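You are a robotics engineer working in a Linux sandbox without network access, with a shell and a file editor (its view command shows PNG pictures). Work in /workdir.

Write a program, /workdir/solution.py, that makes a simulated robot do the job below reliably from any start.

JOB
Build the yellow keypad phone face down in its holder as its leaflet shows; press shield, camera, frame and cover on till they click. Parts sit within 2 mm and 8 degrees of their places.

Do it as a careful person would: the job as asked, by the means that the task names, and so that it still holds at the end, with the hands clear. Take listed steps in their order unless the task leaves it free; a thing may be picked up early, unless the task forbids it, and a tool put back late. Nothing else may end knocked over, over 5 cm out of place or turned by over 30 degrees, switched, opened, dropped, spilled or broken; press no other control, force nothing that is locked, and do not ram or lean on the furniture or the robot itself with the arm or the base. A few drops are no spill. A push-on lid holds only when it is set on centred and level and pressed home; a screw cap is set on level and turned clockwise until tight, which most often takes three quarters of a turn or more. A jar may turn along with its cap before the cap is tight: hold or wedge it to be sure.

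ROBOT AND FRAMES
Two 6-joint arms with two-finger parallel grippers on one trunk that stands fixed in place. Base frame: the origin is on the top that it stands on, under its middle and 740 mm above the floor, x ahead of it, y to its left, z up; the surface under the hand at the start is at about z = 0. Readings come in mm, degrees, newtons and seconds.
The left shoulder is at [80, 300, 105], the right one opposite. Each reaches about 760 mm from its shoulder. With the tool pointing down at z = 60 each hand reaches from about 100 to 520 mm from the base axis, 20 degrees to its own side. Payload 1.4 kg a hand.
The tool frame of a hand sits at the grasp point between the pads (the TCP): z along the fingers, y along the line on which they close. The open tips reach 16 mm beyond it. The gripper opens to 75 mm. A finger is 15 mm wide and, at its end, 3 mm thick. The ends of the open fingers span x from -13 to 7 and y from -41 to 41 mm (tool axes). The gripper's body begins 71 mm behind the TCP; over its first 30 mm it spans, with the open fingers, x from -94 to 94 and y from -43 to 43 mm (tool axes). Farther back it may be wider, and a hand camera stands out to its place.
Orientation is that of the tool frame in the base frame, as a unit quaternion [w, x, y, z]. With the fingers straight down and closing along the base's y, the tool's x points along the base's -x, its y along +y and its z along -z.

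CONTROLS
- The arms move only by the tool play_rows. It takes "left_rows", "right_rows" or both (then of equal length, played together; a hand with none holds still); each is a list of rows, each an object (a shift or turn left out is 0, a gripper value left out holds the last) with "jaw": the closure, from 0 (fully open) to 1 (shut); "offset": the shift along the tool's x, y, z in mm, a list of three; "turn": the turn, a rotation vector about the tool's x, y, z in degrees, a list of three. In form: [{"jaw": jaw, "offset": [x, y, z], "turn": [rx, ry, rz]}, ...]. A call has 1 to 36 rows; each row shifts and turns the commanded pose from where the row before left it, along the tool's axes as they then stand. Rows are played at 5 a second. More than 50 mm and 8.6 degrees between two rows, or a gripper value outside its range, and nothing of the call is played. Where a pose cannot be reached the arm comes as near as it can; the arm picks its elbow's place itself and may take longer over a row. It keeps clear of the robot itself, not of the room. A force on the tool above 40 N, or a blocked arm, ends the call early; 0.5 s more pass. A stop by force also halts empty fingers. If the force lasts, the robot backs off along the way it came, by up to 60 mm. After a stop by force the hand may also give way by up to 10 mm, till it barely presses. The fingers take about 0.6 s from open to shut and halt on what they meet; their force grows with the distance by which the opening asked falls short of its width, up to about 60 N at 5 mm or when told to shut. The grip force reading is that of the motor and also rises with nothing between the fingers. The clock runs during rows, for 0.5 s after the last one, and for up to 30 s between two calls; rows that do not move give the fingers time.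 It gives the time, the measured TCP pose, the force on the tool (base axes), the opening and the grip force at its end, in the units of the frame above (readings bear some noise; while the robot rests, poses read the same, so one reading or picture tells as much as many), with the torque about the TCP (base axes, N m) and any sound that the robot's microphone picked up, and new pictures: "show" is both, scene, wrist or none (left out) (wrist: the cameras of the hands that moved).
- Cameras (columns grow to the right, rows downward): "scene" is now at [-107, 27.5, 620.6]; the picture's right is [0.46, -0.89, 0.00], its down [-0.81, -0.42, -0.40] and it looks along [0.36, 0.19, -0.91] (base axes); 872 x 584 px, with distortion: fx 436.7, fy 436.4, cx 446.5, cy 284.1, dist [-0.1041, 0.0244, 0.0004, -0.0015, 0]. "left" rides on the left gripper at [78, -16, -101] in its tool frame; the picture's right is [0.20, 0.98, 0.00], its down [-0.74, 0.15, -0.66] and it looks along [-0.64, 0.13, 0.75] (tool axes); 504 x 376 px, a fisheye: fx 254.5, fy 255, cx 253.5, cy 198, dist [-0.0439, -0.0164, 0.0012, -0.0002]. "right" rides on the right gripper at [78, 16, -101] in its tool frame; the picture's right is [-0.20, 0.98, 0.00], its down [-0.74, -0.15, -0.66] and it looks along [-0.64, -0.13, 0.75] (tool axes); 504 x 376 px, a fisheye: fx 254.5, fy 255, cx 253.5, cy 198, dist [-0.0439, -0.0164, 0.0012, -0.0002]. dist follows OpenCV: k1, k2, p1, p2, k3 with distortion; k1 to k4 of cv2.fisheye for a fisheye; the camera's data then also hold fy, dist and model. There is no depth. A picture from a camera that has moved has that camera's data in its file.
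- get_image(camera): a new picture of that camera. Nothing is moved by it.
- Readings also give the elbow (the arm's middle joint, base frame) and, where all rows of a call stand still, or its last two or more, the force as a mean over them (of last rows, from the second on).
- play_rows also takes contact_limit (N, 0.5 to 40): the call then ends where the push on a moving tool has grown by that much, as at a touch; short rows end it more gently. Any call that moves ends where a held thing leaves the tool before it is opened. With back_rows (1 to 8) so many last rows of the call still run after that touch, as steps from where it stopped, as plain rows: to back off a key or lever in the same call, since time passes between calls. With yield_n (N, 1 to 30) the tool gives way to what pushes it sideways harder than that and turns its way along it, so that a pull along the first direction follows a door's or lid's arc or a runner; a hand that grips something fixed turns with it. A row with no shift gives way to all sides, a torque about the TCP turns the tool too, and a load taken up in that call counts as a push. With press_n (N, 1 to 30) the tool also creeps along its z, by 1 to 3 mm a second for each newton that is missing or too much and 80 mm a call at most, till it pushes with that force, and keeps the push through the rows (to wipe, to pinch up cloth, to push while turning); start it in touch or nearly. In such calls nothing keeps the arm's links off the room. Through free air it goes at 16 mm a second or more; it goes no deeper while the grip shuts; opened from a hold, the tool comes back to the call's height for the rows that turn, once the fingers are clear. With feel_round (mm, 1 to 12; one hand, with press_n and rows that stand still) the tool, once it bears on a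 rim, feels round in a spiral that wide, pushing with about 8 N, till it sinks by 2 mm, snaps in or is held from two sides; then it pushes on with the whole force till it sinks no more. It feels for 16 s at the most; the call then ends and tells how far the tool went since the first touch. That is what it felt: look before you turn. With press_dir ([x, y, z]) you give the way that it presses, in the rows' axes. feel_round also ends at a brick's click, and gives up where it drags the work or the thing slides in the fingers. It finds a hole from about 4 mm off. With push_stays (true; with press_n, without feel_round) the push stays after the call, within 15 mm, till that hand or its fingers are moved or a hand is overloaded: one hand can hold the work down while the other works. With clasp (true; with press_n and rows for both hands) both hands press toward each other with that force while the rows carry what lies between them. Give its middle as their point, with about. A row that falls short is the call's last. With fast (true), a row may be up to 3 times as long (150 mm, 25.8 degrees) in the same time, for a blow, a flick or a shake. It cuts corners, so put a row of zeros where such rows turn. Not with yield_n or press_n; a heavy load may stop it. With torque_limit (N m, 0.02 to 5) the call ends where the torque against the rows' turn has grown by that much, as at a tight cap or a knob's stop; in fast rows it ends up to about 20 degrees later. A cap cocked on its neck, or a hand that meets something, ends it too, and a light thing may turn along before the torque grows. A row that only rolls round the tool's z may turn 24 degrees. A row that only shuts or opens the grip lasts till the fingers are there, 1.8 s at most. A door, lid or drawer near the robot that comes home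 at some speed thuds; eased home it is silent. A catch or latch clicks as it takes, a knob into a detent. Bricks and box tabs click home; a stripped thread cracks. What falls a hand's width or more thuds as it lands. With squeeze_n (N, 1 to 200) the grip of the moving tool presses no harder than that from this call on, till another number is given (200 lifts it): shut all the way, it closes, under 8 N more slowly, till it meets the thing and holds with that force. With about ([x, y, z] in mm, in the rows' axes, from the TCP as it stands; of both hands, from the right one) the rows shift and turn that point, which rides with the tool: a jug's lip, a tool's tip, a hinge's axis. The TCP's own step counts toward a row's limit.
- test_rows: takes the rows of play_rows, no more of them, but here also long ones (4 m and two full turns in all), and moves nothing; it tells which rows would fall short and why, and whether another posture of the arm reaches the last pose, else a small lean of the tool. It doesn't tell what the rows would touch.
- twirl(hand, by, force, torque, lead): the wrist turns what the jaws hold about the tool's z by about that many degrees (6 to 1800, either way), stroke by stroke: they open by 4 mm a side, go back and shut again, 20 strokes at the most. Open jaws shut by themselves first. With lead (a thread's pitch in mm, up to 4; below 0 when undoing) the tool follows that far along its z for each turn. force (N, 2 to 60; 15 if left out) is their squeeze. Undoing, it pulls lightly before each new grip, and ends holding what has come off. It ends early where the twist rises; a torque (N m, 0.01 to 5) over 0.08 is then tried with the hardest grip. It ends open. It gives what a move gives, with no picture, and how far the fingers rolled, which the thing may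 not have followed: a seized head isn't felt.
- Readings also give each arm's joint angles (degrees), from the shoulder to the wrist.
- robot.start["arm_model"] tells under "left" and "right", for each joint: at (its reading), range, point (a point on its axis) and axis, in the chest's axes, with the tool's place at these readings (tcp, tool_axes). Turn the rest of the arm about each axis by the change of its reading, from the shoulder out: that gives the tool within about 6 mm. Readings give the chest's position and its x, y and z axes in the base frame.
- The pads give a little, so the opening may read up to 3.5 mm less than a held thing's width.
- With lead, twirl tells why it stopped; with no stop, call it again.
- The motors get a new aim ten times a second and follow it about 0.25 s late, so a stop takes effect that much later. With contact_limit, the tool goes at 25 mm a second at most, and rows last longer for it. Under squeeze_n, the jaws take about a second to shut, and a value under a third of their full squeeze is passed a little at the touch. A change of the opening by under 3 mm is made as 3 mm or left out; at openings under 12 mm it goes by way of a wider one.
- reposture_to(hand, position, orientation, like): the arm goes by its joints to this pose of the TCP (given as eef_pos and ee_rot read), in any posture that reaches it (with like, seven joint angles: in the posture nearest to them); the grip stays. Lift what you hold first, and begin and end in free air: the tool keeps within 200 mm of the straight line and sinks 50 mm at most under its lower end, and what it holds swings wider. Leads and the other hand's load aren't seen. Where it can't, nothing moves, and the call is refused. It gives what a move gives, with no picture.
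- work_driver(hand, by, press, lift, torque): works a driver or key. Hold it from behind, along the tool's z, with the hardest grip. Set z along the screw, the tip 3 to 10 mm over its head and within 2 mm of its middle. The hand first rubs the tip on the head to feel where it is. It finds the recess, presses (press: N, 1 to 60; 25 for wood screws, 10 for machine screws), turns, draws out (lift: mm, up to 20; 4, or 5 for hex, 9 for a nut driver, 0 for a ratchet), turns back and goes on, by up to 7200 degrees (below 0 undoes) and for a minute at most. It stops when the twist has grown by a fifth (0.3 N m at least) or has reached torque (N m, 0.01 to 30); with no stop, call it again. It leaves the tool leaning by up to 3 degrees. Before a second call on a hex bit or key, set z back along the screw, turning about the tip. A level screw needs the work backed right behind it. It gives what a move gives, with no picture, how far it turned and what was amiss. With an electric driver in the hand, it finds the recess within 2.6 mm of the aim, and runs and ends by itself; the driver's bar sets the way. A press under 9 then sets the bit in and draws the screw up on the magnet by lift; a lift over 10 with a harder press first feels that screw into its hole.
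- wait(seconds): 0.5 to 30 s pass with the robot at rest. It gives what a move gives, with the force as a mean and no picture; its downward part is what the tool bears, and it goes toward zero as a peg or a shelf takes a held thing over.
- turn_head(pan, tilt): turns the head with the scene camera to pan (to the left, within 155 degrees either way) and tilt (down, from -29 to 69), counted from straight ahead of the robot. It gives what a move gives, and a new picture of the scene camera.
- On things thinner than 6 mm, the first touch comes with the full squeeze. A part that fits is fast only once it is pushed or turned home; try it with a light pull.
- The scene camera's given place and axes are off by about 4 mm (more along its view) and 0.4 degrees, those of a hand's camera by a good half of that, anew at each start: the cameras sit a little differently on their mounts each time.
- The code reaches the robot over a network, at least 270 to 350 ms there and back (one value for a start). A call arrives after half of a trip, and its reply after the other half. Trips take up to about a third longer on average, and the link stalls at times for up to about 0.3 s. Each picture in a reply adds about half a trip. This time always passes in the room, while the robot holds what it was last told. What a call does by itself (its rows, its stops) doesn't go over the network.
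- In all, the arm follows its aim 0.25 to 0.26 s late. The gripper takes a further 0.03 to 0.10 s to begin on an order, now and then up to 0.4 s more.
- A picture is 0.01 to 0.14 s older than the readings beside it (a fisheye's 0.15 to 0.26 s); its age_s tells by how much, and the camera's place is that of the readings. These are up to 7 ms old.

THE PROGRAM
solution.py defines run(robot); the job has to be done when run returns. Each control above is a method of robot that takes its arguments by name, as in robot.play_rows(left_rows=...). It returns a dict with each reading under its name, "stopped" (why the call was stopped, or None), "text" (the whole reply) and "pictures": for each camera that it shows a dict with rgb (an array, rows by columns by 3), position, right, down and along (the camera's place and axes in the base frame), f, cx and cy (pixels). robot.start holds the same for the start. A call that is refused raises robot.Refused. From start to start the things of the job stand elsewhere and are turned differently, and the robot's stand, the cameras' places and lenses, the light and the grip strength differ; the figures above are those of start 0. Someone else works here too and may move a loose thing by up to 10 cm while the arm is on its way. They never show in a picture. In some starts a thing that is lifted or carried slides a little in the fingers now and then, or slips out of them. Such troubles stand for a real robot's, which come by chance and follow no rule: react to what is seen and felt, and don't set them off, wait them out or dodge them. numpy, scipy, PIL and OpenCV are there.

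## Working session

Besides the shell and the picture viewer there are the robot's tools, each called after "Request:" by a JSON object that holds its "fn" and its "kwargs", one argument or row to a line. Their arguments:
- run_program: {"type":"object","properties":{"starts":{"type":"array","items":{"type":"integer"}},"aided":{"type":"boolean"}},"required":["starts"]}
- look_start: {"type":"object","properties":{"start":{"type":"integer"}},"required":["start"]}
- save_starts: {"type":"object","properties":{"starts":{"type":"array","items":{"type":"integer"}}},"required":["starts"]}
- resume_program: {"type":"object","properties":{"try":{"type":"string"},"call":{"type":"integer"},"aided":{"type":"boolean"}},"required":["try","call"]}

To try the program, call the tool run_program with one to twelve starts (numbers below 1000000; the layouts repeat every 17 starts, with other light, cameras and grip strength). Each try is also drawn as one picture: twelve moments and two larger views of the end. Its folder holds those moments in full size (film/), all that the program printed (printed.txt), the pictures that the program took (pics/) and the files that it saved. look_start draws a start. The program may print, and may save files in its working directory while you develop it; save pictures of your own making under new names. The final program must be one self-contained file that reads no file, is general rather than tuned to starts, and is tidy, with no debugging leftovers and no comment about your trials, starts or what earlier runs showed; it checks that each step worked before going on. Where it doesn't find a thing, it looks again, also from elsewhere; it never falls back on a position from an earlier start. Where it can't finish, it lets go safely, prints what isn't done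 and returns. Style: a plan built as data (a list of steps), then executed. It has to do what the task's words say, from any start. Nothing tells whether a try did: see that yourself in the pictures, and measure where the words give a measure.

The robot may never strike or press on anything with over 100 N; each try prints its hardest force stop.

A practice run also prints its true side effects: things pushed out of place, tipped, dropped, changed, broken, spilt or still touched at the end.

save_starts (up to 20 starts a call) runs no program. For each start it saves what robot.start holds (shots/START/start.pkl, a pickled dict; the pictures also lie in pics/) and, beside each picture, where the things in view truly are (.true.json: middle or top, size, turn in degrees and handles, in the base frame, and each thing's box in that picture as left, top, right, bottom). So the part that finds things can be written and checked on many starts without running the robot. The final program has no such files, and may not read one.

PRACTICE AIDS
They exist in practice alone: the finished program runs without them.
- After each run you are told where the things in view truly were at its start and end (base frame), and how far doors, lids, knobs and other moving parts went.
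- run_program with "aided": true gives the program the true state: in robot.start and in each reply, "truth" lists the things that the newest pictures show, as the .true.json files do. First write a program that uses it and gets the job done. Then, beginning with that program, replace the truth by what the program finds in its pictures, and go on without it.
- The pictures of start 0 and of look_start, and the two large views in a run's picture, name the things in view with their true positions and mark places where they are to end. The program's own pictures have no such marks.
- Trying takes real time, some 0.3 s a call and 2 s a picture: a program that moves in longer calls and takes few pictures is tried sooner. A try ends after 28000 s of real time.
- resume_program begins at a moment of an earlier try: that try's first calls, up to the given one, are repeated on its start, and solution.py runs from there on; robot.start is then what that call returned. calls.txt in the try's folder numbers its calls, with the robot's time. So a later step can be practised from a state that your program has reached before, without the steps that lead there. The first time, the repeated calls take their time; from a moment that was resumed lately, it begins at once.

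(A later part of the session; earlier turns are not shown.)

```bash
cd /workdir/dev; cat src/m_job.py; cat x_dev.py; cat cf.py
```

```text
# ---------------------------------------------------------------- the job

PLAN = [
    ("survey",), ("take_stock",), ("gauge_fingers",),
    ("fit", "shell"),
    ("fit", "earpiece"), ("fit", "keypad"), ("fit", "display"), ("check", "shell", "earpiece", "keypad", "display"),
    ("fit", "board"),
    ("fit", "camera"), ("press", "camera"), ("fit", "shield"), ("press", "shield"),
    ("fit", "motor"), ("fit", "lamp"),
    ("fit", "sim"), ("fit", "speaker"), ("check", "motor", "lamp", "sim", "speaker"),
    ("fit", "frame"), ("press", "frame", "motor", "lamp", "sim", "speaker"),
    ("fit", "battery"),
    ("fit", "cover"), ("press", "cover"), ("check", "shell"),
]


class Job:
    """The steps of the plan. Each returns once it has worked, and raises Stuck if it cannot be done."""

    def __init__(self, robot):
        self.bench = Bench(robot)
        self.world, self.finder = self.bench.world, Finder(self.bench)
        self.move = self.origin = None          # the move that is under way, and the place where it began
        self.clicked, self.clicks_before, self.insertions = set(), {}, Counter()

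    def survey(self):
        """Learns how the hands' cameras sit, and finds holder and racks with the head's camera."""
        bench, world = self.bench, self.world
        for hand in bench.hands:
            observe_fingers(world, hand)
            bench.park(hand)
            for opening in (45, 18):
                hand.grip(opening, look=True)
                observe_fingers(world, hand)
        for pan, tilt in ((0, 62), (25, 60), (-25, 60), (0, 48)):
            picture = Picture(bench.robot.turn_head(pan=pan, tilt=tilt)["pictures"]["scene"], "scene")
            world.put("scene", None, picture.read, doubt_of(4, 4, 5, 0.4, 0.4, 0.4))
            if all([name in world.places or self.spot_fixture(picture, name) for name in FIXTURES]):
                return
        raise Stuck("the holder and both racks are not to be seen")

    def spot_fixture(self, picture, name):
        world, doubt = self.world, doubt_of(10, 10, 0.2, 0.05, 0.05, 3)
        stock = [part for part in PARTS if PARTS[part].rack == name]
        world.put(name, None, flat(340, 0, 0, -90), doubt)
        for part in stock:
            world.put(part, name, flat(*PARTS[part].slot, RACK_TOP), doubt_of(0.4, 0.4, 0.1, 0.2, 0.2, 0.7))
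        for _, thing in search(picture, Shape(assemble(world, name)), world.pose(name, "scene"), 460, range(-40, 41, 4), 3.0):
            place = world.pose("scene") @ thing
            world.put(name, None, flat(*place[:2, 3], 0, yaw_of(place)), doubt)
            found = observe(world, picture, name, None)
            if found.taken and found.likeness > SURE:
                return True
        for thing in stock + [name]:
            world.forget(thing)
        return False

    def take_stock(self):
        """Looks over the racks, and takes the parts that are not in their slots off the map."""
        bench, world = self.bench, self.world
        for rack, spots in RACK_HALVES.items():
            likeness = dict.fromkeys(world.children(rack), 0.0)
            for spot in spots:
                view = bench.view(bench.hover(carry(world.pose(rack), spot), HIGH))
                for name in likeness:
                    likeness[name] = max(likeness[name], observe(world, view, name, None).likeness)
            say('stock', {name: round(value, 2) for name, value in likeness.items()})
            for name in likeness:
                if likeness[name] < 0.35:
                    world.forget(name)

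    def gauge_fingers(self):
        """Each hand touches some flat tops within its reach, to learn where its fingers end."""
        bench = self.bench
        for hand in sorted(bench.hands, key=lambda hand: hand is not bench.active):
            for name, spot in (("battery", (0, 0, 5.3)), ("holder", (0, 0, 22)), ("board", (0, 10, 1.3))):
                try:
                    stand = bench.fingertip(name, spot, [hand])[1] if name in self.world.places else None
                    if stand is not None and tilt_of(stand) < 12:
                        bench.touch(hand, name, stand)
                        bench.feel(hand, name, stand, 1.6)
                        hand.rise(16)
                except Trouble:
                    self.recover()

    def fit(self, name):
        """Puts a part in its seat from wherever it lies, and goes on until it is seen to sit well."""
        misses = Counter()
        for _ in range(14):
            try:
                posture = self.finder.find(name)
                if self.at_seat(posture) and not inspect(self.bench, [name], self.clicked, self.allowed(name)):
                    return
                self.shift(posture, misses)
            except Trouble as trouble:
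                self.recover(trouble)
        raise Stuck(f"the {name} does not go into its seat")

    def allowed(self, name):
        """The misfit that passes: a part that looks a shade off each time that it is put in does sit well."""
        return min(1 + 0.25 * max(self.insertions[name] - 1, 0), 1.75)

    def at_seat(self, posture):
        part = PARTS[posture]
        if part.host not in self.world.places:
            return False
        lie = step_of(lie_of(self.world, posture))
        return self.world.parents[posture] == part.host or np.abs(lie[:3]).max() < 3 and np.abs(lie[3:]).max() < 10

    def shift(self, posture, misses, final=True):
        """Takes a part a move nearer to its seat, or just to a rack, unless a neighbour has to be moved out of the way first."""
        bench, planner = self.bench, Planner(self.bench, posture, misses)
        move = planner.plan(final)
        if move is None or move.cost > 2 * EASY:
            move = planner.clearing(move) or move
        if move is None:
            self.finder.lose(posture)
            raise Trouble(f"no hand can take the {posture}")
        say(move.hand.side, move.name, 'kind', move.grasp.kind, 'hold', step_of(move.grasp.hold), 'open', move.grasp.opening, 'clear', move.grasp.clearance, 'to', move.berth.host, step_of(move.berth.place), 'tip', move.berth.tip, 'cost', move.cost)
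        self.move, self.origin = move, Berth("holder", self.world.pose(move.name, "holder"))
        self.clicks_before[move.name] = self.clicks()
        try:
            pick(bench, move)
        except Missed:
            misses[move.grasp.kind] += 1
            raise
        if move.berth.seat:
            insert(bench, move)
            self.insertions[move.name] += 1
        else:
            lay_down(bench, move)
            if not PARTS[move.name].host or tilt_of(landing(move.name, move.grasp.hold, 0)) > 6:
                self.finder.lose(move.name, close_by=True)

    def check(self, *names):
        """Looks over parts again before they are covered, and puts right those that have been disturbed."""
        for name in inspect(self.bench, names, self.clicked, 1.5):
            self.fit(name)

    def clicks(self):
        return sum(hand.clicks for hand in self.bench.hands)

    def press(self, name, *beneath):
        """Presses a part till it clicks. One that does not is taken out, what is beneath it checked, and put in again."""
        def clicked():
            return self.clicks() > self.clicks_before.setdefault(name, self.clicks())

        for _ in range(4):
            try:
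                for spot in PARTS[name].spots * 2:
                    if not clicked():
                        press(self.bench, name, spot, clicked)
                say('PRESSED', name, clicked())
                if not clicked():
                    self.shift(name, Counter(), final=not beneath)
                    if beneath:
                        self.check(*beneath)
            except Trouble as trouble:
                self.recover(trouble)
            if clicked() and name in self.world.places:
                self.clicked.add(name)
                return pin(self.world, name)
            self.fit(name)
        raise Stuck(f"the {name} does not click")

    def recover(self, trouble=None):
        """Gets the hand empty and clear of the work, and the map right about what it held."""
        say('TROUBLE', trouble)
        if isinstance(trouble, (Gone, Missed)):
            self.finder.lose(self.move.name, close_by=isinstance(trouble, Missed) and not self.move.hand.holding)
            self.move.hand.holding = None
        for _ in range(3):
            with contextlib.suppress(Trouble):
                return self.bench.active and self.free(self.bench.active)

    def free(self, hand):
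        hand.play([hand.ease()] * 3, pace=0.5)
        if hand.holding and hand.width > PARTS[hand.holding].size[self.move.grasp.kind[0]] - 3.5:
            self.put_aside()
        elif hand.holding:
            self.finder.lose(hand.holding)
            hand.holding = None
        if hand.width > 1.5 and hand.reply[hand.side + "_grasp_force"] > 5:
            hand.grip(max(12.2, hand.width + 4.5))
        if hand.place[2, 3] < CLEAR - 5:
            hand.drive(hand.over(hand.angles, CLEAR - hand.place[2, 3]), [hand.angles + hand.shoulder(8)], pace=0.5)

    def put_aside(self):
        """Lays the held part down on a rack, or else where it came from, so that it can be taken anew."""
        bench, move = self.bench, self.move
        hand, planner = move.hand, Planner(bench, move.name)
        hold = landing(move.name, move.grasp.hold, 0) @ move.grasp.hold
        berths = sorted(planner.stages(), key=lambda berth: berth.cost + planner.awkwardness(hand, planner.place_of(berth) @ hold))
        berth = next((berth for berth in berths if bench.reaches(hand, planner.place_of(berth) @ hold)), self.origin)
        self.world.put(move.name, hand.side, inv(move.grasp.hold), SHIFTED)
        lay_down(bench, Move(move.name, hand, move.grasp, berth))
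        self.finder.lose(move.name, close_by=True)

    def withdraw(self):
        """Leaves the hands empty and clear of the work."""
        self.recover()
        with contextlib.suppress(Trouble):
            self.bench.make_way(None)


def run(robot):
    job = Job(robot)
    for index, (step, *arguments) in enumerate(PLAN):
        say('=====', step, *arguments)
        try:
            getattr(job, step)(*arguments)
        except (Stuck, Trouble, robot.Refused) as trouble:
            print(f"Stopped: {trouble}. Not done:", ", ".join(" ".join(step) for step in PLAN[index:]))
            break
    job.withdraw()
# ---- development harness
import pickle, time, traceback, copy
np.set_printoptions(linewidth=220,suppress=True,precision=2)
NAMES={'shell':'front shell','keypad':'rubber keypad','display':'display module','earpiece':'blue earpiece','board':'circuit board','lamp':'torch lamp','motor':'vibration motor','speaker':'ringer speaker','sim':'sim card','battery':'green battery','shield':'shield can','camera':'square camera','frame':'inner frame','cover':'battery cover'}
CAP=globals().get("CAP",800); WALL=[]; LOG=[]; TRUTH={}; LINES=[]
def slim(o):
    d={k:v for k,v in o.items() if k!='pictures'}
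    d['pictures']={c:dict(p,rgb=cv2.imencode('.png',np.asarray(p['rgb']))[1].tobytes()) for c,p in (o.get('pictures') or {}).items()}
    return d
def say(*a):
    LINES.append('[%d] '%(len(LOG)-1)+' '.join(('%.2f'%x if isinstance(x,float) else str(x)) for x in a))
class Spy:
    def __init__(s,robot):
        s._r=robot; s.start=robot.start; s.Refused=robot.Refused; LOG.append(('start',{},slim(robot.start))); s._t(robot.start)
    def _t(s,o):
        for t in o.get('truth') or []: TRUTH[t['name']]=t
    def __getattr__(s,n):
        def f(**k):
            if len(LOG)>CAP: raise SystemError('call cap')
            t0=time.time(); o=getattr(s._r,n)(**k); WALL.append(time.time()-t0); LOG.append((n,k,slim(o))); s._t(o); return o
        return f
OBS=[]; T0=time.time()
_observe=observe
def observe(world,picture,name,hidden,without=None,*a,**k):
    g=world.pose(name,picture.camera); snap=(dict(world.parents),dict(world.places)); n0=len(LINES)
    f=_observe(world,picture,name,hidden,without,*a,**k)
    if not world.arms: return f
    OBS.append(dict(i=len(LOG)-1,camera=picture.camera,name=name,without=without,guess=g,fit=(f.place,f.information,f.match,f.seen),snap=snap,root=world.pose(root_of(world,name),picture.camera),hidden=None if hidden is None else np.packbits(hidden)))
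    if f.seen>0: say('   see',name,'m',f.match,'l',f.likeness,'v',f.seen,'s',float(getattr(f,'surprise',0)),step_of(inv(g)@f.place))
    return f
def finish():
    say('END cpu',time.process_time(),'wall in calls',sum(WALL),'all',time.time()-T0); print('calls',len(LOG),'troubles',sum('TROUBLE' in l for l in LINES)-1)
    open('lines.txt','w').write('\n'.join(LINES)+'\n'); pickle.dump((LOG,OBS),open('log.pkl','wb'))
def tpose(t): return flat(*t['centre'][:2],t['foot_top_z'][0],t['yaw'])
def sounds(o): return [l for l in o['text'].split('\n') if not l.startswith(('left','right','time','chest','head'))]
def err(h,goal): return np.r_[h.place[:3,3]-goal[:3,3],rotvec(h.place[:3,:3]@goal[:3,:3].T)]
def true(name):
    t=TRUTH.get(NAMES.get(name.split()[0]),{}); return [t.get(k) for k in('centre','foot_top_z','yaw','tilt')]
_run=run
def experiment(robot): _run(robot)
def run(real):
    robot=Spy(real)
    try: experiment(robot)
    except Exception: print(traceback.format_exc()[-500:]); say(traceback.format_exc())
    finish()
# replay of the confirms in the logs
from rp import *
from pics import load
import multiprocessing as mp, re, sys
def views_of(run,LOG,OBS,B,calls):
    out=[]
    for i in calls:
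        O=[o for o in OBS if o['i']==i and o['name'] in FIXTURES]
        if not O or O[-1]['camera'].split()[0] not in LOG[i][2]['pictures']: continue
        o=O[-1]; h=B.hands[o['camera'].startswith('right')]
        if LOG[i][0]!='get_image': h.note(unslim_reply(LOG[i][2]))
        else: h.reply=unslim_reply(LOG[i][2])
        p=h.picture(); p.hidden|=grow(p.fingers,2); p.place=o['snap'][1][o['name']]@inv(o['root']); out.append(p)
    W=Map()
    for n in o['snap'][1]:
        if n in LOOKS: W.put(n,o['snap'][0][n],o['snap'][1][n],np.zeros((6,6)))
    return W,out
def setup(run):
    LOG,OBS=load(run); B=Bench(Fake(unslim_reply(LOG[0][2])))
    for h in B.hands: observe_fingers(B.world,h)
    return LOG,OBS,B
def cases(run):
    for l in open(f'/workdir/runs/{run}/lines.txt'):
        m=re.match(r'\[(\d+)\]  confirm ([a-z ]+) ([-\d.e]+) \[([^\]]*)\] ([\d.]+) (\d) (.*)',l)
        if m: yield int(m[1]),m[2],float(m[3]),np.array(m[4].split(),float),float(m[5]),int(m[6]),eval(m[7])
NOTE=[]
def job(a):
    run,only=a; LOG,OBS,B=setup(run); out=[]
    import w; w.say=lambda *a:NOTE.append(' '.join(('%.2f'%x if isinstance(x,float) else str(x)) for x in a))
    for i,posture,lk,st,tilt,n,tr in cases(run):
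        name=posture.split()[0]
        if tr[0] is None or tr[0][2]<-100 or only and not eval(only): continue
        calls=[j for j in range(i,i-8,-1) if LOG[j][2]['pictures']][:n][::-1]
        W,V=views_of(run,LOG,OBS,B,calls); t0=time.time(); NOTE.clear()
        L=weigh_up(W,V,name,Lead(lk,posture,nudge(st))); L=right_way(V,name,L); c=carry(L.place,(0,0,PARTS[L.posture].size[2]/2)); d=np.linalg.norm(c-tr[0])
        out.append(f'{run} {i} {"TRUE " if d<5 else "false"} was {posture} {lk:.2f} t{tilt:.0f} now {L.posture} {L.promise:.2f} t{tilt_of(L.place):.0f} y{yaw_of(L.place):.0f} d{d:.1f} | truth y{tr[2]:.0f} t{tr[3]} |{NOTE[-1][-62:] if NOTE else ""} {time.time()-t0:.0f}s')
    return out
if __name__=='__main__':
    runs=sorted(r.split('/')[-1] for p in sys.argv[1].split(',') for r in glob.glob('/workdir/runs/'+p+'*'))
    with mp.Pool(2) as P:
        for o in P.imap(job,[(r,sys.argv[2] if len(sys.argv)>2 else None) for r in runs]): print('\n'.join(o),flush=True)
```

```bash
cd /workdir/dev; cat src/g_hand.py src/i_bench.py
```

```text
# ---------------------------------------------------------------- the hands

DRAG = np.array([0.37, 0.09, 0.48, 0.42, 0.48, 0.46])   # friction: how far each joint trails its command
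REACH_DRAG = 0.0021                                     # and the shoulder farther, for each mm that the hand reaches out
SAG = np.array([0, 0.08, 0.13, 0, 0, 0])                # how far each joint hangs under its command
STIFFNESS = np.radians([80, 80, 80, 20, 20, 20])        # N m for a degree
# Errors of an arm's readings: joint offsets, joint gains per 100 degrees, the foot's pose, and what those leave over.
OFFSET, GAIN, FOOT, LOOSE = slice(0, 6), slice(6, 12), slice(12, 18), slice(18, 24)
LOOSE_DOUBT = np.array([0.5, 0.5, 0.45, 0.15, 0.15, 0.12]) ** 2
ARM_DOUBT = np.diag(np.r_[np.array([0.4, 0.4, 0.5, 2.2, 1.8, 2.2] + [0.5] * 6 + [15, 15, 15, 0.2, 0.3, 0.2]) ** 2, LOOSE_DOUBT])
OPEN = 75.0
WRIST = (44, 0, 258)        # in the hand's frame
SHOULDER, ROLL, FINE_JOINTS = np.eye(6)[1], np.eye(6)[5], [1, 3, 4, 5]


class Trouble(Exception):
    """Something did not go as it should, and may be tried again."""


class Gone(Trouble):
    """A part is not where the map has it."""


class Missed(Trouble):
    """A grasp did not take."""


class Stuck(Exception):
    """A step cannot be done."""


class Hand:
    """One arm with its gripper and camera. Goals are true poses, as far as the map knows them."""

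    def __init__(self, robot, world, side):
        self.robot, self.world, self.side, self.camera = robot, world, side, side + " camera"
        self.chain = Chain(robot.start, side)
        self.angles, self.extra_drag = self.chain.rest, np.zeros(6)
        self.foot, self.holding, self.clicks = self.chain.points[0, :2], None, 0
        self.anchor(self.angles - SAG)
        self.slot = world.reserve(side, ARM_DOUBT)
        world.arms[side] = self
        world.state[self.slot][[OFFSET.start + 1, FOOT.start + 4]] = 0.7, -0.9
        world.measure(None, side, self.chain.home, (1.5, 1.5, 2.5, 50, 50, 50))
        mount = inv(self.chain.home) @ Picture(robot.start["pictures"][side], self.camera).read
        world.put(self.camera, side, mount, doubt_of(1.6, 1.6, 2.2, 0.2, 0.2, 0.2))
        world.put(side + " fingers", side, np.eye(4), np.zeros((6, 6)))
        self.note(robot.start)

    def true_pose(self, angles=None):
        """The hand's pose at these readings, and how it depends on the arm's errors."""
        angles = self.angles if angles is None else angles
        errors, travel = self.world.state[self.slot], (angles - self.chain.rest) / 100
        angles = angles + errors[OFFSET] + errors[GAIN] * travel
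        foot = pose(self.chain.points[0])
        place = foot @ nudge(errors[FOOT]) @ inv(foot) @ self.chain.hand(angles) @ nudge(errors[LOOSE])
        slope = self.chain.jacobian(angles)
        return place, np.hstack([slope, slope * travel, adjoint(inv(place) @ foot), np.eye(6)])

    @property
    def place(self):
        return self.true_pose()[0]

    def readings_for(self, goal):
        """The joint readings at which the hand truly has this pose, or None."""
        angles = self.chain.solve(goal)
        for _ in range(3):
            if angles is not None:
                angles = self.chain.solve(goal @ inv(self.true_pose(angles)[0]) @ self.chain.hand(angles), angles)
        return angles

    def reaches(self, goal):
        return self.chain.room(self.readings_for(goal)) > 2.5

    def permits(self, goal):
        """Whether the robot lets the hand come down to this pose without meeting itself."""
        angles = self.readings_for(goal)
        rows = copy.copy(self).rows([self.over(angles, max(0.0, 110 - goal[2, 3])), angles], pace=4)
        return "every row is in reach" in self.robot.test_rows(**{self.side + "_rows": rows})["text"]

    def bearing(self, point):
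        return np.degrees(np.arctan2(point[1] - self.foot[1], point[0] - self.foot[0]))

    def distance(self, point):
        return np.linalg.norm(point[:2] - self.foot)

    def note(self, reply):
        """Takes in the readings; the position, which is given more finely, refines the angles."""
        angles = np.array(reply[self.side + "_joint angles"])[self.chain.joints]
        miss = carry(HAND @ inv(self.chain.hand(angles)), reply[self.side + "_eef_pos"])
        angles = angles + np.linalg.pinv(self.chain.jacobian(angles, inv(HAND))[:3]) @ miss
        share = 0.7 * np.exp(-np.linalg.norm(angles - self.angles) / 60) if (angles != self.angles).any() else 1.0
        self.world.fade(np.arange(len(self.world.state))[self.slot][LOOSE], share, LOOSE_DOUBT)
        self.reply, self.angles, self.width = reply, angles, reply[self.side + "_width"]
        self.clicks += "snap" in reply.get("text", "")

    def anchor(self, aim):
        """Takes the robot's command to stand at these joint angles."""
        self.aim, self.command = aim, self.chain.hand(aim) @ inv(HAND)

    def drag(self, angles):
        return DRAG + SHOULDER * REACH_DRAG * self.distance(carry(self.chain.hand(angles), (0, 0, 130))) + self.extra_drag

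    def stretch(self, place):
        """What it costs that the arm is nearly straight with the hand in this pose: it then moves less finely."""
        wrist = carry(place, WRIST)
        span = np.hypot(self.distance(wrist) - 20, wrist[2] - self.chain.points[1, 2])
        return np.interp(span, (428, 445, 465, 483, 497, 516), (0, 3, 13, 32, 70, 200))

    def rows(self, aims, pace):
        """Rows that take the command through these joint angles, with the height changing evenly."""
        rows = []
        for aim in aims:
            start, end = self.chain.hand(self.aim), self.chain.hand(aim)
            way = [self.chain.hand(self.aim + share * (aim - self.aim)) for share in np.linspace(0, 1, 5)]
            legs = 4 * np.array([step_of(inv(one) @ other) for one, other in zip(way, way[1:])])
            count = int(max(np.linalg.norm(legs[:, :3], axis=1).max() / 38, np.linalg.norm(legs[:, 3:], axis=1).max() / 7,
                            np.abs(aim - self.aim).max() / 9) / pace) + 1
            for share in np.arange(1, count + 1) / count:
                there = self.chain.hand(self.aim + share * (aim - self.aim))
                there[2, 3] = start[2, 3] + share * (end[2, 3] - start[2, 3])
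                step = step_of(inv(self.command) @ there @ inv(HAND))
                offset, spin = step[:3].round(1), step[3:].round(2)
                rows.append({"offset": offset.tolist(), "turn": spin.tolist()})
                self.command = self.command @ nudge(np.r_[offset, spin])
            self.aim = aim
        return rows

    def take_up(self, unplayed):
        """Works out where the command stands after a call that fell short."""
        if self.reply["stopped"]:
            return self.anchor(self.angles)
        for row in reversed(unplayed):
            self.command = self.command @ inv(nudge(np.r_[row["offset"], row["turn"]]))
        aim = self.chain.solve(self.command @ HAND, self.angles)
        self.aim = self.angles if aim is None else aim

    def play(self, aims, pace=1.0, opening=None, look=False, **options):
        rows = self.rows(aims, pace)
        if opening is not None:
            rows[0]["jaw"] = float(np.clip(1 - opening / OPEN, 0, 1))
        for first in range(0, len(rows), 36):
            show = {"show": "wrist"} if look and first + 36 >= len(rows) else {}
            self.note(self.robot.play_rows(**{self.side + "_rows": rows[first:first + 36]}, **show, **options))
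            if self.reply["stopped"] or "out of reach" in self.reply["text"]:
                self.take_up(rows[first + 36:])
                raise Trouble(f"the {self.side} arm stopped short: {self.reply['stopped'] or 'out of reach'}")

    def drive(self, angles, by_way_of=(), **options):
        """Takes the joints to these readings: each is led by its friction's lag, then left at ease."""
        way = angles - (by_way_of[-1] if len(by_way_of) else self.angles)
        far, moving = np.abs(way) > 1.0, np.abs(way) > 0.03
        edge = angles - SAG + np.sign(way) * self.drag(angles) * moving
        lead_in = [edge - way * min(0.5, 2.0 / np.abs(way).max())] if np.abs(way).max() > 2.5 else []
        self.play([stop - SAG for stop in by_way_of] + lead_in + [edge] * 3 + [angles - SAG], **options)
        miss = (self.angles - angles) * (np.abs(way) > 2.5 if len(by_way_of) else moving)
        near_miss = np.clip(miss, -0.5, 0.5)
        self.anchor(self.aim + np.where(far, 0.5 * np.clip(miss, -3, 3), 0.4 * near_miss))
        self.extra_drag = np.where(far, 0.7 * self.extra_drag, np.clip(self.extra_drag - 0.25 * near_miss * np.sign(way), -0.15, 0.2))

    def slopes(self, angles=None):
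        """The hand's pose, and how its x, y, z and yaw in the base frame change with each joint."""
        place, slope = self.true_pose(angles)
        return place, np.vstack([place[:3, :3] @ slope[:3, OFFSET], place[2, :3] @ slope[3:, OFFSET]])

    def shoulder(self, rise, angles=None):
        """The change of the readings by which the shoulder alone raises the hand by so much."""
        return SHOULDER * rise / self.slopes(angles)[1][2, 1]

    def over(self, angles, rise):
        """The readings at which the hand stands higher by so much: straight up, or else by the shoulder alone."""
        straight = self.readings_for(raised(self.true_pose(angles)[0], rise))
        return straight if self.chain.room(straight) > 2.5 else angles + self.shoulder(rise, angles)

    def stance(self, goal):
        angles = self.readings_for(goal)
        if self.chain.room(angles) < 1.0:
            raise Trouble(f"the {self.side} hand cannot get there")
        return angles

    def rise(self, height, **options):
        self.drive(self.angles + self.shoulder(height), **options)

    def sink(self, depth, **options):
        """Lowers the hand gently by so much, to bear with about 3 N on what it meets there."""
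        self.play([self.angles - SAG + self.shoulder(-depth) + SHOULDER * (self.drag(self.angles) + 0.5)] * 4, pace=0.16, **options)

    def trim(self, goal, within, yaw_within, heights=(-np.inf, np.inf)):
        """Nudges shoulder and wrist toward the goal, unless the hand is near enough. Tells whether it was.

        While the hand is within `heights` of the goal, only the place counts where the shoulder would set it down.
        """
        angles = self.angles.copy()
        for _ in range(3):
            place, slope = self.slopes(angles)
            error = np.r_[goal[:3, 3] - place[:3, 3], rotvec(goal[:3, :3] @ place[:3, :3].T)[2]]
            angles[FINE_JOINTS] += np.linalg.solve(slope[:, FINE_JOINTS], error)
        change = angles - self.angles
        shifts = np.linalg.norm(slope[:2], axis=0) * np.abs(change)
        level = heights[0] <= self.place[2, 3] - goal[2, 3] <= heights[1]
        wanted = np.array([False, not level, False, shifts[3] > within, shifts[4] > within, abs(change[5]) > yaw_within])
        if wanted.any():
            self.drive(self.angles + change * wanted, look=True)
        return not wanted.any()

    def ease(self):
        """The command that takes the strain off the hand and leaves it where it is."""
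        return self.angles - SAG + SHOULDER * 0.3

    def leaning(self, force):
        """The command with which the hand, where it stands, pushes with this force."""
        torques = self.slopes()[1][:3].T @ force * 180 / np.pi / 1000
        return self.angles - SAG + torques / STIFFNESS + SHOULDER * self.drag(self.angles)

    def grip(self, opening, squeeze=200, look=False):
        """Opens or shuts the fingers and waits for them."""
        rows = [{"jaw": float(np.clip(1 - opening / OPEN, 0, 1))}, {}]
        for _ in range(3):
            self.note(self.robot.play_rows(**{self.side + "_rows": rows}, squeeze_n=squeeze, **{"show": "wrist"} if look else {}))
            if abs(self.width - opening) < 3 or self.reply[self.side + "_grasp_force"] > min(squeeze, 20) / 2:
                break

    def picture(self):
        """The picture of the last reply, or else a new one, with the gripper marked as hidden."""
        reply = self.reply if self.side in (self.reply.get("pictures") or {}) else self.robot.get_image(camera=self.side)
        picture = Picture(reply["pictures"][self.side], self.camera)
        hand = self.world.pose(self.side, self.camera)
        picture.hidden |= picture.outline(carry(hand, PALM))
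        picture.fingers = np.zeros_like(picture.hidden)
        for side in (-1, 1):
            sections = [np.c_[finger_section(z, self.width, side), np.full(4, z)] for z in FINGER_SECTIONS[:, 0]]
            for pair in zip(sections, sections[1:]):
                picture.fingers |= picture.outline(carry(hand, np.vstack(pair)))
        return picture
# ---------------------------------------------------------------- moving and looking

CLEAR = 56.0            # height at which the finger ends travel over the work
HIGH = 115.0            # height at which they clear everything else on the table
SLID = doubt_of(1.5, 0.02, 1.0, 0.05, 3, 0.05)      # in the hand's frame
SHIFTED = doubt_of(1.5, 1.5, 1.0, 3, 3, 3)


class Bench:
    """The two hands and the map, with the moves and looks that all steps share."""

    def __init__(self, robot):
        self.robot, self.world = robot, Map()
        self.hands = [Hand(robot, self.world, side) for side in ("left", "right")]
        self.active = None

    def park(self, hand):
        way = 1 if hand.side == "left" else -1
        up = hand.over(hand.angles, max(0.0, HIGH - hand.place[2, 3]))
        hand.drive(hand.stance(hand_pose((240, 485 * way, 150), 45 * way, 25)), [up])
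        if self.active is hand:
            self.active = None

    def make_way(self, hand):
        if self.active not in (None, hand):
            self.park(self.active)

    def cramped(self, place):
        """Whether the gripper's body is close to the foot of an arm with the hand in this pose."""
        return place[2, 3] < 100 and min(hand.distance(carry(place, (0, 0, 100))) for hand in self.hands) < 200

    def reaches(self, hand, goal):
        if not hand.reaches(goal):
            return False
        if self.cramped(goal):
            self.make_way(hand)
            return hand.permits(goal)
        return True

    def travel(self, hand, goal, rise, **options):
        """Up, across and down to some height over a pose, with the other hand out of the way."""
        self.make_way(hand)
        self.active, here, there = hand, hand.place, hand.stance(goal)
        cruise = HIGH if self.cramped(here) or self.cramped(goal) else np.clip(max(here[2, 3], goal[2, 3]), CLEAR, HIGH)
        stops = [hand.over(hand.angles, max(0.0, cruise - here[2, 3])), hand.over(there, max(rise, cruise - goal[2, 3]))]
        near = np.linalg.norm((goal - here)[:2, 3]) < 45 and here[2, 3] > goal[2, 3] + rise - 14 and not self.cramped(goal)
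        hand.drive(hand.over(there, rise), [] if near else stops, look=True, **options)

    def hover(self, point, height, roll=0):
        """Points the nearer hand at a point from some height over it, as steeply as it can. Returns that hand."""
        for hand in sorted(self.hands, key=lambda hand: hand.distance(point) - 60 * (hand is self.active)):
            for pitch in (0, 5, 10, -10, 15, 20, -20, 25, 30, 35, 40):
                goal = hand_pose(point, hand.bearing(point), pitch) @ flat(0, 0, height / np.cos(np.radians(pitch)), roll)
                if self.reaches(hand, goal):
                    self.travel(hand, goal, 0, opening=OPEN)
                    return hand
        raise Trouble("no hand gets over that place")

    def circle(self, hand):
        """Rolls the wrist to either side, and yields before and after each turn: the camera has then moved."""
        middle = hand.angles
        yield
        for side in (1, -1):
            angles = middle + 40 * side * ROLL
            if self.reaches(hand, hand.true_pose(angles)[0]):
                hand.drive(angles, look=True)
                yield

    def view(self, hand):
        """A picture of the hand's camera, whose place is corrected by the fixtures that it shows."""
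        picture = hand.picture()
        picture.hidden |= grow(picture.fingers, 2)
        for name in FIXTURES:
            observe(self.world, picture, name, None)
        picture.place = self.world.pose(picture.camera)
        return picture

    def sight(self, hand, names, slack=None):
        """Looks with a hand's camera at things and at what they lie on. Returns the fit of each."""
        world, picture = self.world, hand.picture()
        hidden = grow(picture.fingers, 2).astype(np.uint8)
        if hand.holding:
            hidden |= cover_of(world, picture, hand.holding)
        lying = [name for name in names if name != hand.holding]
        stack = stack_of(world, lying[0]) if lying else [None]
        for lower, upper in zip(stack, stack[1:]):
            observe(world, picture, lower, hidden, without=upper if len(lying) == 1 and stack[0] == "holder" else None)
        fits = {name: observe(world, picture, name, hidden, slack=slack) for name in lying}
        if hand.holding in names:
            turned = adjoint(world.pose(hand.side, hand.holding))
            fits[hand.holding] = observe(world, picture, hand.holding, grow(picture.fingers, 1).astype(np.uint8),
                                         slack=turned @ SLID @ turned.T, over=stack[0])
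        return fits

    def look(self, hand, *names, slack=None):
        """Tells whether all these things are seen where they should be, unless they are out of view."""
        return all(found.taken or found.seen < 0.15 for found in self.sight(hand, names, slack).values())

    def fingertip(self, name, spot, hands=None):
        """The hand that best reaches a spot on a thing with its shut fingers, and its pose in the thing's frame."""
        point = carry(self.world.pose(name), spot)
        options = [(hand, hand_pose(point, hand.bearing(point), pitch) @ pose((6.4 if pitch else 1, 0, 0)))
                   for hand in hands or self.hands for pitch in range(0, 31, 5)]
        costs = [tilt_of(goal) + hand.stretch(goal) + 4 * (hand is not self.active) for hand, goal in options]
        for hand, goal in (options[index] for index in np.argsort(costs)):
            if self.reaches(hand, goal):
                return hand, inv(self.world.pose(name)) @ goal
        raise Trouble(f"no hand reaches the {name}")

    def touch(self, hand, name, stand):
        """Sets the shut fingers gently on a thing, with the hand in this pose of the thing's frame."""
        def goal():
            return self.world.pose(name) @ stand

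        self.travel(hand, goal(), 24, opening=0, squeeze_n=10)
        if not self.look(hand, name):
            raise Trouble(f"the {name} is not to be seen")
        hand.drive(hand.stance(goal()) + hand.shoulder(6), look=True)
        for _ in range(3):
            self.look(hand, name)
            if hand.trim(goal(), 0.8, 10):
                break
        hand.sink(hand.place[2, 3] - goal()[2, 3] + 1, look=True)
        self.look(hand, name)
        say('  touch', name, err(hand, goal()), hand.reply[hand.side + '_contact_force'])

    def feel(self, hand, name, stand, within):
        """Takes in that the hand bears on something, and so stands as high as this pose in a thing's frame."""
        error = hand.place[2, 3] - (self.world.pose(name) @ stand)[2, 3]
        say('  feel', name, error)
        if abs(error) < within:
            place = inv(self.world.pose(name)) @ raised(hand.place, -error)
            self.world.measure(name, hand.side, place, (99, 99, 0.2, 99, 99, 99))
```

Request:
{"fn": "run_program", "kwargs": {
  "starts": [2,4,14,0],
  "aided": true
}}

```text
start 2: the program ran to its end; ended at 2734 s after 489 calls; force stops 0; side effects: none; picture: runs/028_start2/film.png
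truly, at the start (base frame, mm): front shell middle [331.0, 293.0, 18.0], turned -77.0 degrees; rubber keypad middle [275.0, 70.0, 16.0], turned -90.0 degrees; display module middle [500.0, -19.0, 10.0], turned 174.0 degrees; blue earpiece middle [253.0, -7.0, 15.0], turned -90.0 degrees; circuit board middle [311.0, 377.0, 15.0], turned -77.0 degrees; torch lamp middle [512.0, 253.0, 2.0], turned -177.0 degrees; vibration motor middle [403.0, -7.0, 16.0], turned -90.0 degrees; ringer speaker middle [443.0, -7.0, 15.0], turned -90.0 degrees; sim card middle [482.0, -7.0, 16.0], turned -90.0 degrees; green battery middle [443.0, 70.0, 16.0], turned -90.0 degrees; shield can middle [118.0, 17.0, 2.0], turned -123.0 degrees; square camera middle [328.0, -7.0, 15.0], turned -90.0 degrees; inner frame middle [292.0, 461.0, 18.0], turned -77.0 degrees; battery cover middle [272.0, 544.0, 17.0], turned -77.0 degrees; screen bracket middle [425.0, -264.0, 9.0], turned -90.0 degrees; dimmer knob middle [365.0, -242.0, 9.0], turned -90.0 degrees
truly, at the end (base frame, mm): front shell middle [345.0, 170.0, 27.0], turned -90.0 degrees; display module middle [366.0, 169.0, 25.0], turned -90.0 degrees; circuit board middle [345.0, 169.0, 29.0], turned -90.0 degrees; torch lamp middle [398.0, 185.0, 31.0], turned 90.0 degrees; vibration motor middle [378.0, 185.0, 31.0], turned -90.0 degrees; ringer speaker middle [443.0, -7.0, 15.0], turned -90.0 degrees; sim card middle [479.0, -16.0, 13.0], turned 106.0 degrees; green battery middle [443.0, 70.0, 16.0], turned -90.0 degrees; shield can middle [378.0, 162.0, 31.0], turned -90.0 degrees; square camera middle [398.0, 169.0, 31.0], turned -90.0 degrees; inner frame middle [291.0, 461.0, 18.0], turned -77.0 degrees; battery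 cover middle [272.0, 544.0, 17.0], turned -77.0 degrees; microscope base middle [330.0, -470.0, 20.0], turned -90.0 degrees; housing rack middle [301.0, 419.0, 7.0], turned -77.0 degrees; focus arm middle [296.0, -612.0, 20.0], turned -90.0 degrees; lamp bracket middle [297.0, -323.0, 10.0], turned -90.0 degrees
Stopped: the sim is nowhere to be seen. Not done: fit sim, fit speaker, check motor lamp sim speaker, fit frame, press frame motor lamp sim speaker, fit battery, fit cover, press cover, check shell
calls 490 troubles 3

start 4: the program ran to its end; ended at 1599 s after 498 calls; force stops 0; side effects: none; picture: runs/028_start4/film.png
truly, at the start (base frame, mm): front shell middle [368.0, 91.0, 18.0], turned -92.0 degrees; rubber keypad middle [202.0, -132.0, 16.0], turned -87.0 degrees; display module middle [135.0, -206.0, 5.0], turned 100.0 degrees; blue earpiece middle [183.0, -210.0, 15.0], turned -87.0 degrees; circuit board middle [371.0, 177.0, 15.0], turned -92.0 degrees; torch lamp middle [485.0, -22.0, 2.0], turned -89.0 degrees; vibration motor middle [333.0, -203.0, 16.0], turned -87.0 degrees; ringer speaker middle [373.0, -201.0, 15.0], turned -87.0 degrees; sim card middle [411.0, -200.0, 13.0], turned -87.0 degrees; green battery middle [370.0, -125.0, 16.0], turned -87.0 degrees; shield can middle [483.0, -122.0, 2.0], turned 33.0 degrees; square camera middle [258.0, -206.0, 15.0], turned -87.0 degrees; inner frame middle [374.0, 263.0, 18.0], turned -92.0 degrees; battery cover middle [377.0, 349.0, 17.0], turned -92.0 degrees; zoom lens middle [330.0, -372.0, 48.0], turned -90.0 degrees; housing rack middle [373.0, 220.0, 7.0], turned -92.0 degrees
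truly, at the end (base frame, mm): front shell middle [345.0, -30.0, 27.0], turned -90.0 degrees; inner frame middle [345.0, -30.0, 31.0], turned -90.0 degrees; battery cover middle [345.0, -30.0, 35.0], turned -90.0 degrees; spacer tube middle [305.0, -442.0, 23.0], turned -90.0 degrees; collar middle [240.0, -442.0, 6.0], turned -90.0 degrees; sim tray packet middle [305.0, 475.0, 14.0], turned -15.0 degrees; microscope camera middle [245.0, -370.0, 21.0], turned -90.0 degrees; lamp bracket middle [297.0, -523.0, 10.0], turned -90.0 degrees; zoom lens middle [330.0, -372.0, 48.0], turned -90.0 degrees; dimmer knob middle [365.0, -442.0, 9.0], turned -90.0 degrees; adapter ring middle [240.0, -298.0, 12.0], turned -90.0 degrees; clamp nut middle [315.0, -305.0, 12.0], turned -90.0 degrees; screen bracket middle [425.0, -464.0, 9.0], turned -90.0 degrees; microscope base middle [330.0, -670.0, 20.0], turned -90.0 degrees; housing rack middle [373.0, 220.0, 7.0], turned -92.0 degrees; solder paste middle [535.0, -365.0, 20.0], turned -90.0 degrees
calls 499 troubles 0

start 14: the program ran to its end; ended at 1881 s after 592 calls; force stops 0; side effects: none; picture: runs/028_start14/film.png
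truly, at the start (base frame, mm): front shell middle [214.0, 11.0, 18.0], turned -101.0 degrees; rubber keypad middle [277.0, -222.0, 16.0], turned -95.0 degrees; display module middle [407.0, 33.0, 2.0], turned -98.0 degrees; blue earpiece middle [248.0, -297.0, 15.0], turned -95.0 degrees; circuit board middle [230.0, 95.0, 15.0], turned -101.0 degrees; vibration motor middle [398.0, -310.0, 16.0], turned -95.0 degrees; ringer speaker middle [438.0, -313.0, 15.0], turned -95.0 degrees; sim card middle [476.0, -317.0, 13.0], turned -95.0 degrees; green battery middle [445.0, -237.0, 16.0], turned -95.0 degrees; shield can middle [416.0, -377.0, 2.0], turned -29.0 degrees; square camera middle [323.0, -303.0, 15.0], turned -95.0 degrees; inner frame middle [246.0, 180.0, 18.0], turned -101.0 degrees; battery cover middle [262.0, 264.0, 17.0], turned -101.0 degrees; small parts rack middle [364.0, -265.0, 7.0], turned -95.0 degrees; sim tray packet middle [305.0, 375.0, 14.0], turned -15.0 degrees; clamp nut middle [315.0, -405.0, 12.0], turned -90.0 degrees
truly, at the end (base frame, mm): front shell middle [345.0, -130.0, 27.0], turned -90.0 degrees; green battery middle [336.0, -130.0, 34.0], turned -90.0 degrees; inner frame middle [345.0, -130.0, 31.0], turned -90.0 degrees; battery cover middle [345.0, -130.0, 35.0], turned -90.0 degrees; microscope camera middle [245.0, -470.0, 21.0], turned -90.0 degrees; zoom lens middle [330.0, -472.0, 48.0], turned -90.0 degrees; collar middle [240.0, -542.0, 6.0], turned -90.0 degrees; spacer tube middle [305.0, -542.0, 23.0], turned -90.0 degrees; adapter ring middle [240.0, -398.0, 12.0], turned -90.0 degrees; clamp nut middle [315.0, -405.0, 12.0], turned -90.0 degrees; sim tray packet middle [305.0, 375.0, 14.0], turned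 -15.0 degrees; dimmer knob middle [365.0, -542.0, 9.0], turned -90.0 degrees; lamp bracket middle [297.0, -623.0, 10.0], turned -90.0 degrees; screen bracket middle [425.0, -564.0, 9.0], turned -90.0 degrees; small parts rack middle [364.0, -265.0, 7.0], turned -95.0 degrees; solder paste middle [535.0, -465.0, 20.0], turned -90.0 degrees
calls 593 troubles 2

start 0: the program ran to its end; ended at 1614 s after 460 calls; force stops 0; side effects: none; picture: runs/028_start0/film.png
truly, at the start (base frame, mm): front shell middle [295.0, 276.0, 18.0], turned -74.0 degrees; rubber keypad middle [273.0, 41.0, 16.0], turned -87.0 degrees; display module middle [162.0, 165.0, 2.0], turned -85.0 degrees; blue earpiece middle [255.0, -37.0, 15.0], turned -87.0 degrees; circuit board middle [271.0, 359.0, 15.0], turned -74.0 degrees; torch lamp middle [457.0, -27.0, 8.0], turned 88.0 degrees; vibration motor middle [405.0, -29.0, 16.0], turned -87.0 degrees; ringer speaker middle [445.0, -27.0, 15.0], turned -87.0 degrees; sim card middle [483.0, -25.0, 13.0], turned -87.0 degrees; green battery middle [441.0, 50.0, 16.0], turned -87.0 degrees; shield can middle [425.0, 242.0, 2.0], turned -6.0 degrees; square camera middle [330.0, -33.0, 15.0], turned -87.0 degrees; inner frame middle [247.0, 442.0, 18.0], turned -74.0 degrees; battery cover middle [222.0, 524.0, 17.0], turned -74.0 degrees; screen bracket middle [425.0, -264.0, 9.0], turned -90.0 degrees; dimmer knob middle [365.0, -242.0, 9.0], turned -90.0 degrees
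truly, at the end (base frame, mm): front shell middle [345.0, 170.0, 27.0], turned -90.0 degrees; inner frame middle [345.0, 170.0, 31.0], turned -90.0 degrees; battery cover middle [345.0, 170.0, 35.0], turned -90.0 degrees; housing rack middle [259.0, 400.0, 7.0], turned -74.0 degrees; microscope base middle [330.0, -470.0, 20.0], turned -90.0 degrees; focus arm middle [296.0, -612.0, 20.0], turned -90.0 degrees; lamp bracket middle [297.0, -323.0, 10.0], turned -90.0 degrees; ring light middle [430.0, -612.0, 11.0], turned -90.0 degrees; collar middle [240.0, -242.0, 6.0], turned -90.0 degrees; spacer tube middle [305.0, -242.0, 23.0], turned -90.0 degrees; dimmer knob middle [365.0, -242.0, 9.0], turned -90.0 degrees; screen bracket middle [425.0, -264.0, 9.0], turned -90.0 degrees; microscope camera middle [245.0, -170.0, 21.0], turned -90.0 degrees; zoom lens middle [330.0, -172.0, 48.0], turned -90.0 degrees; microscope parts rack middle [352.0, -765.0, 11.0], turned -90.0 degrees; microscope leaflet middle [614.0, -450.0, 133.0], turned -90.0 degrees
calls 461 troubles 1
```

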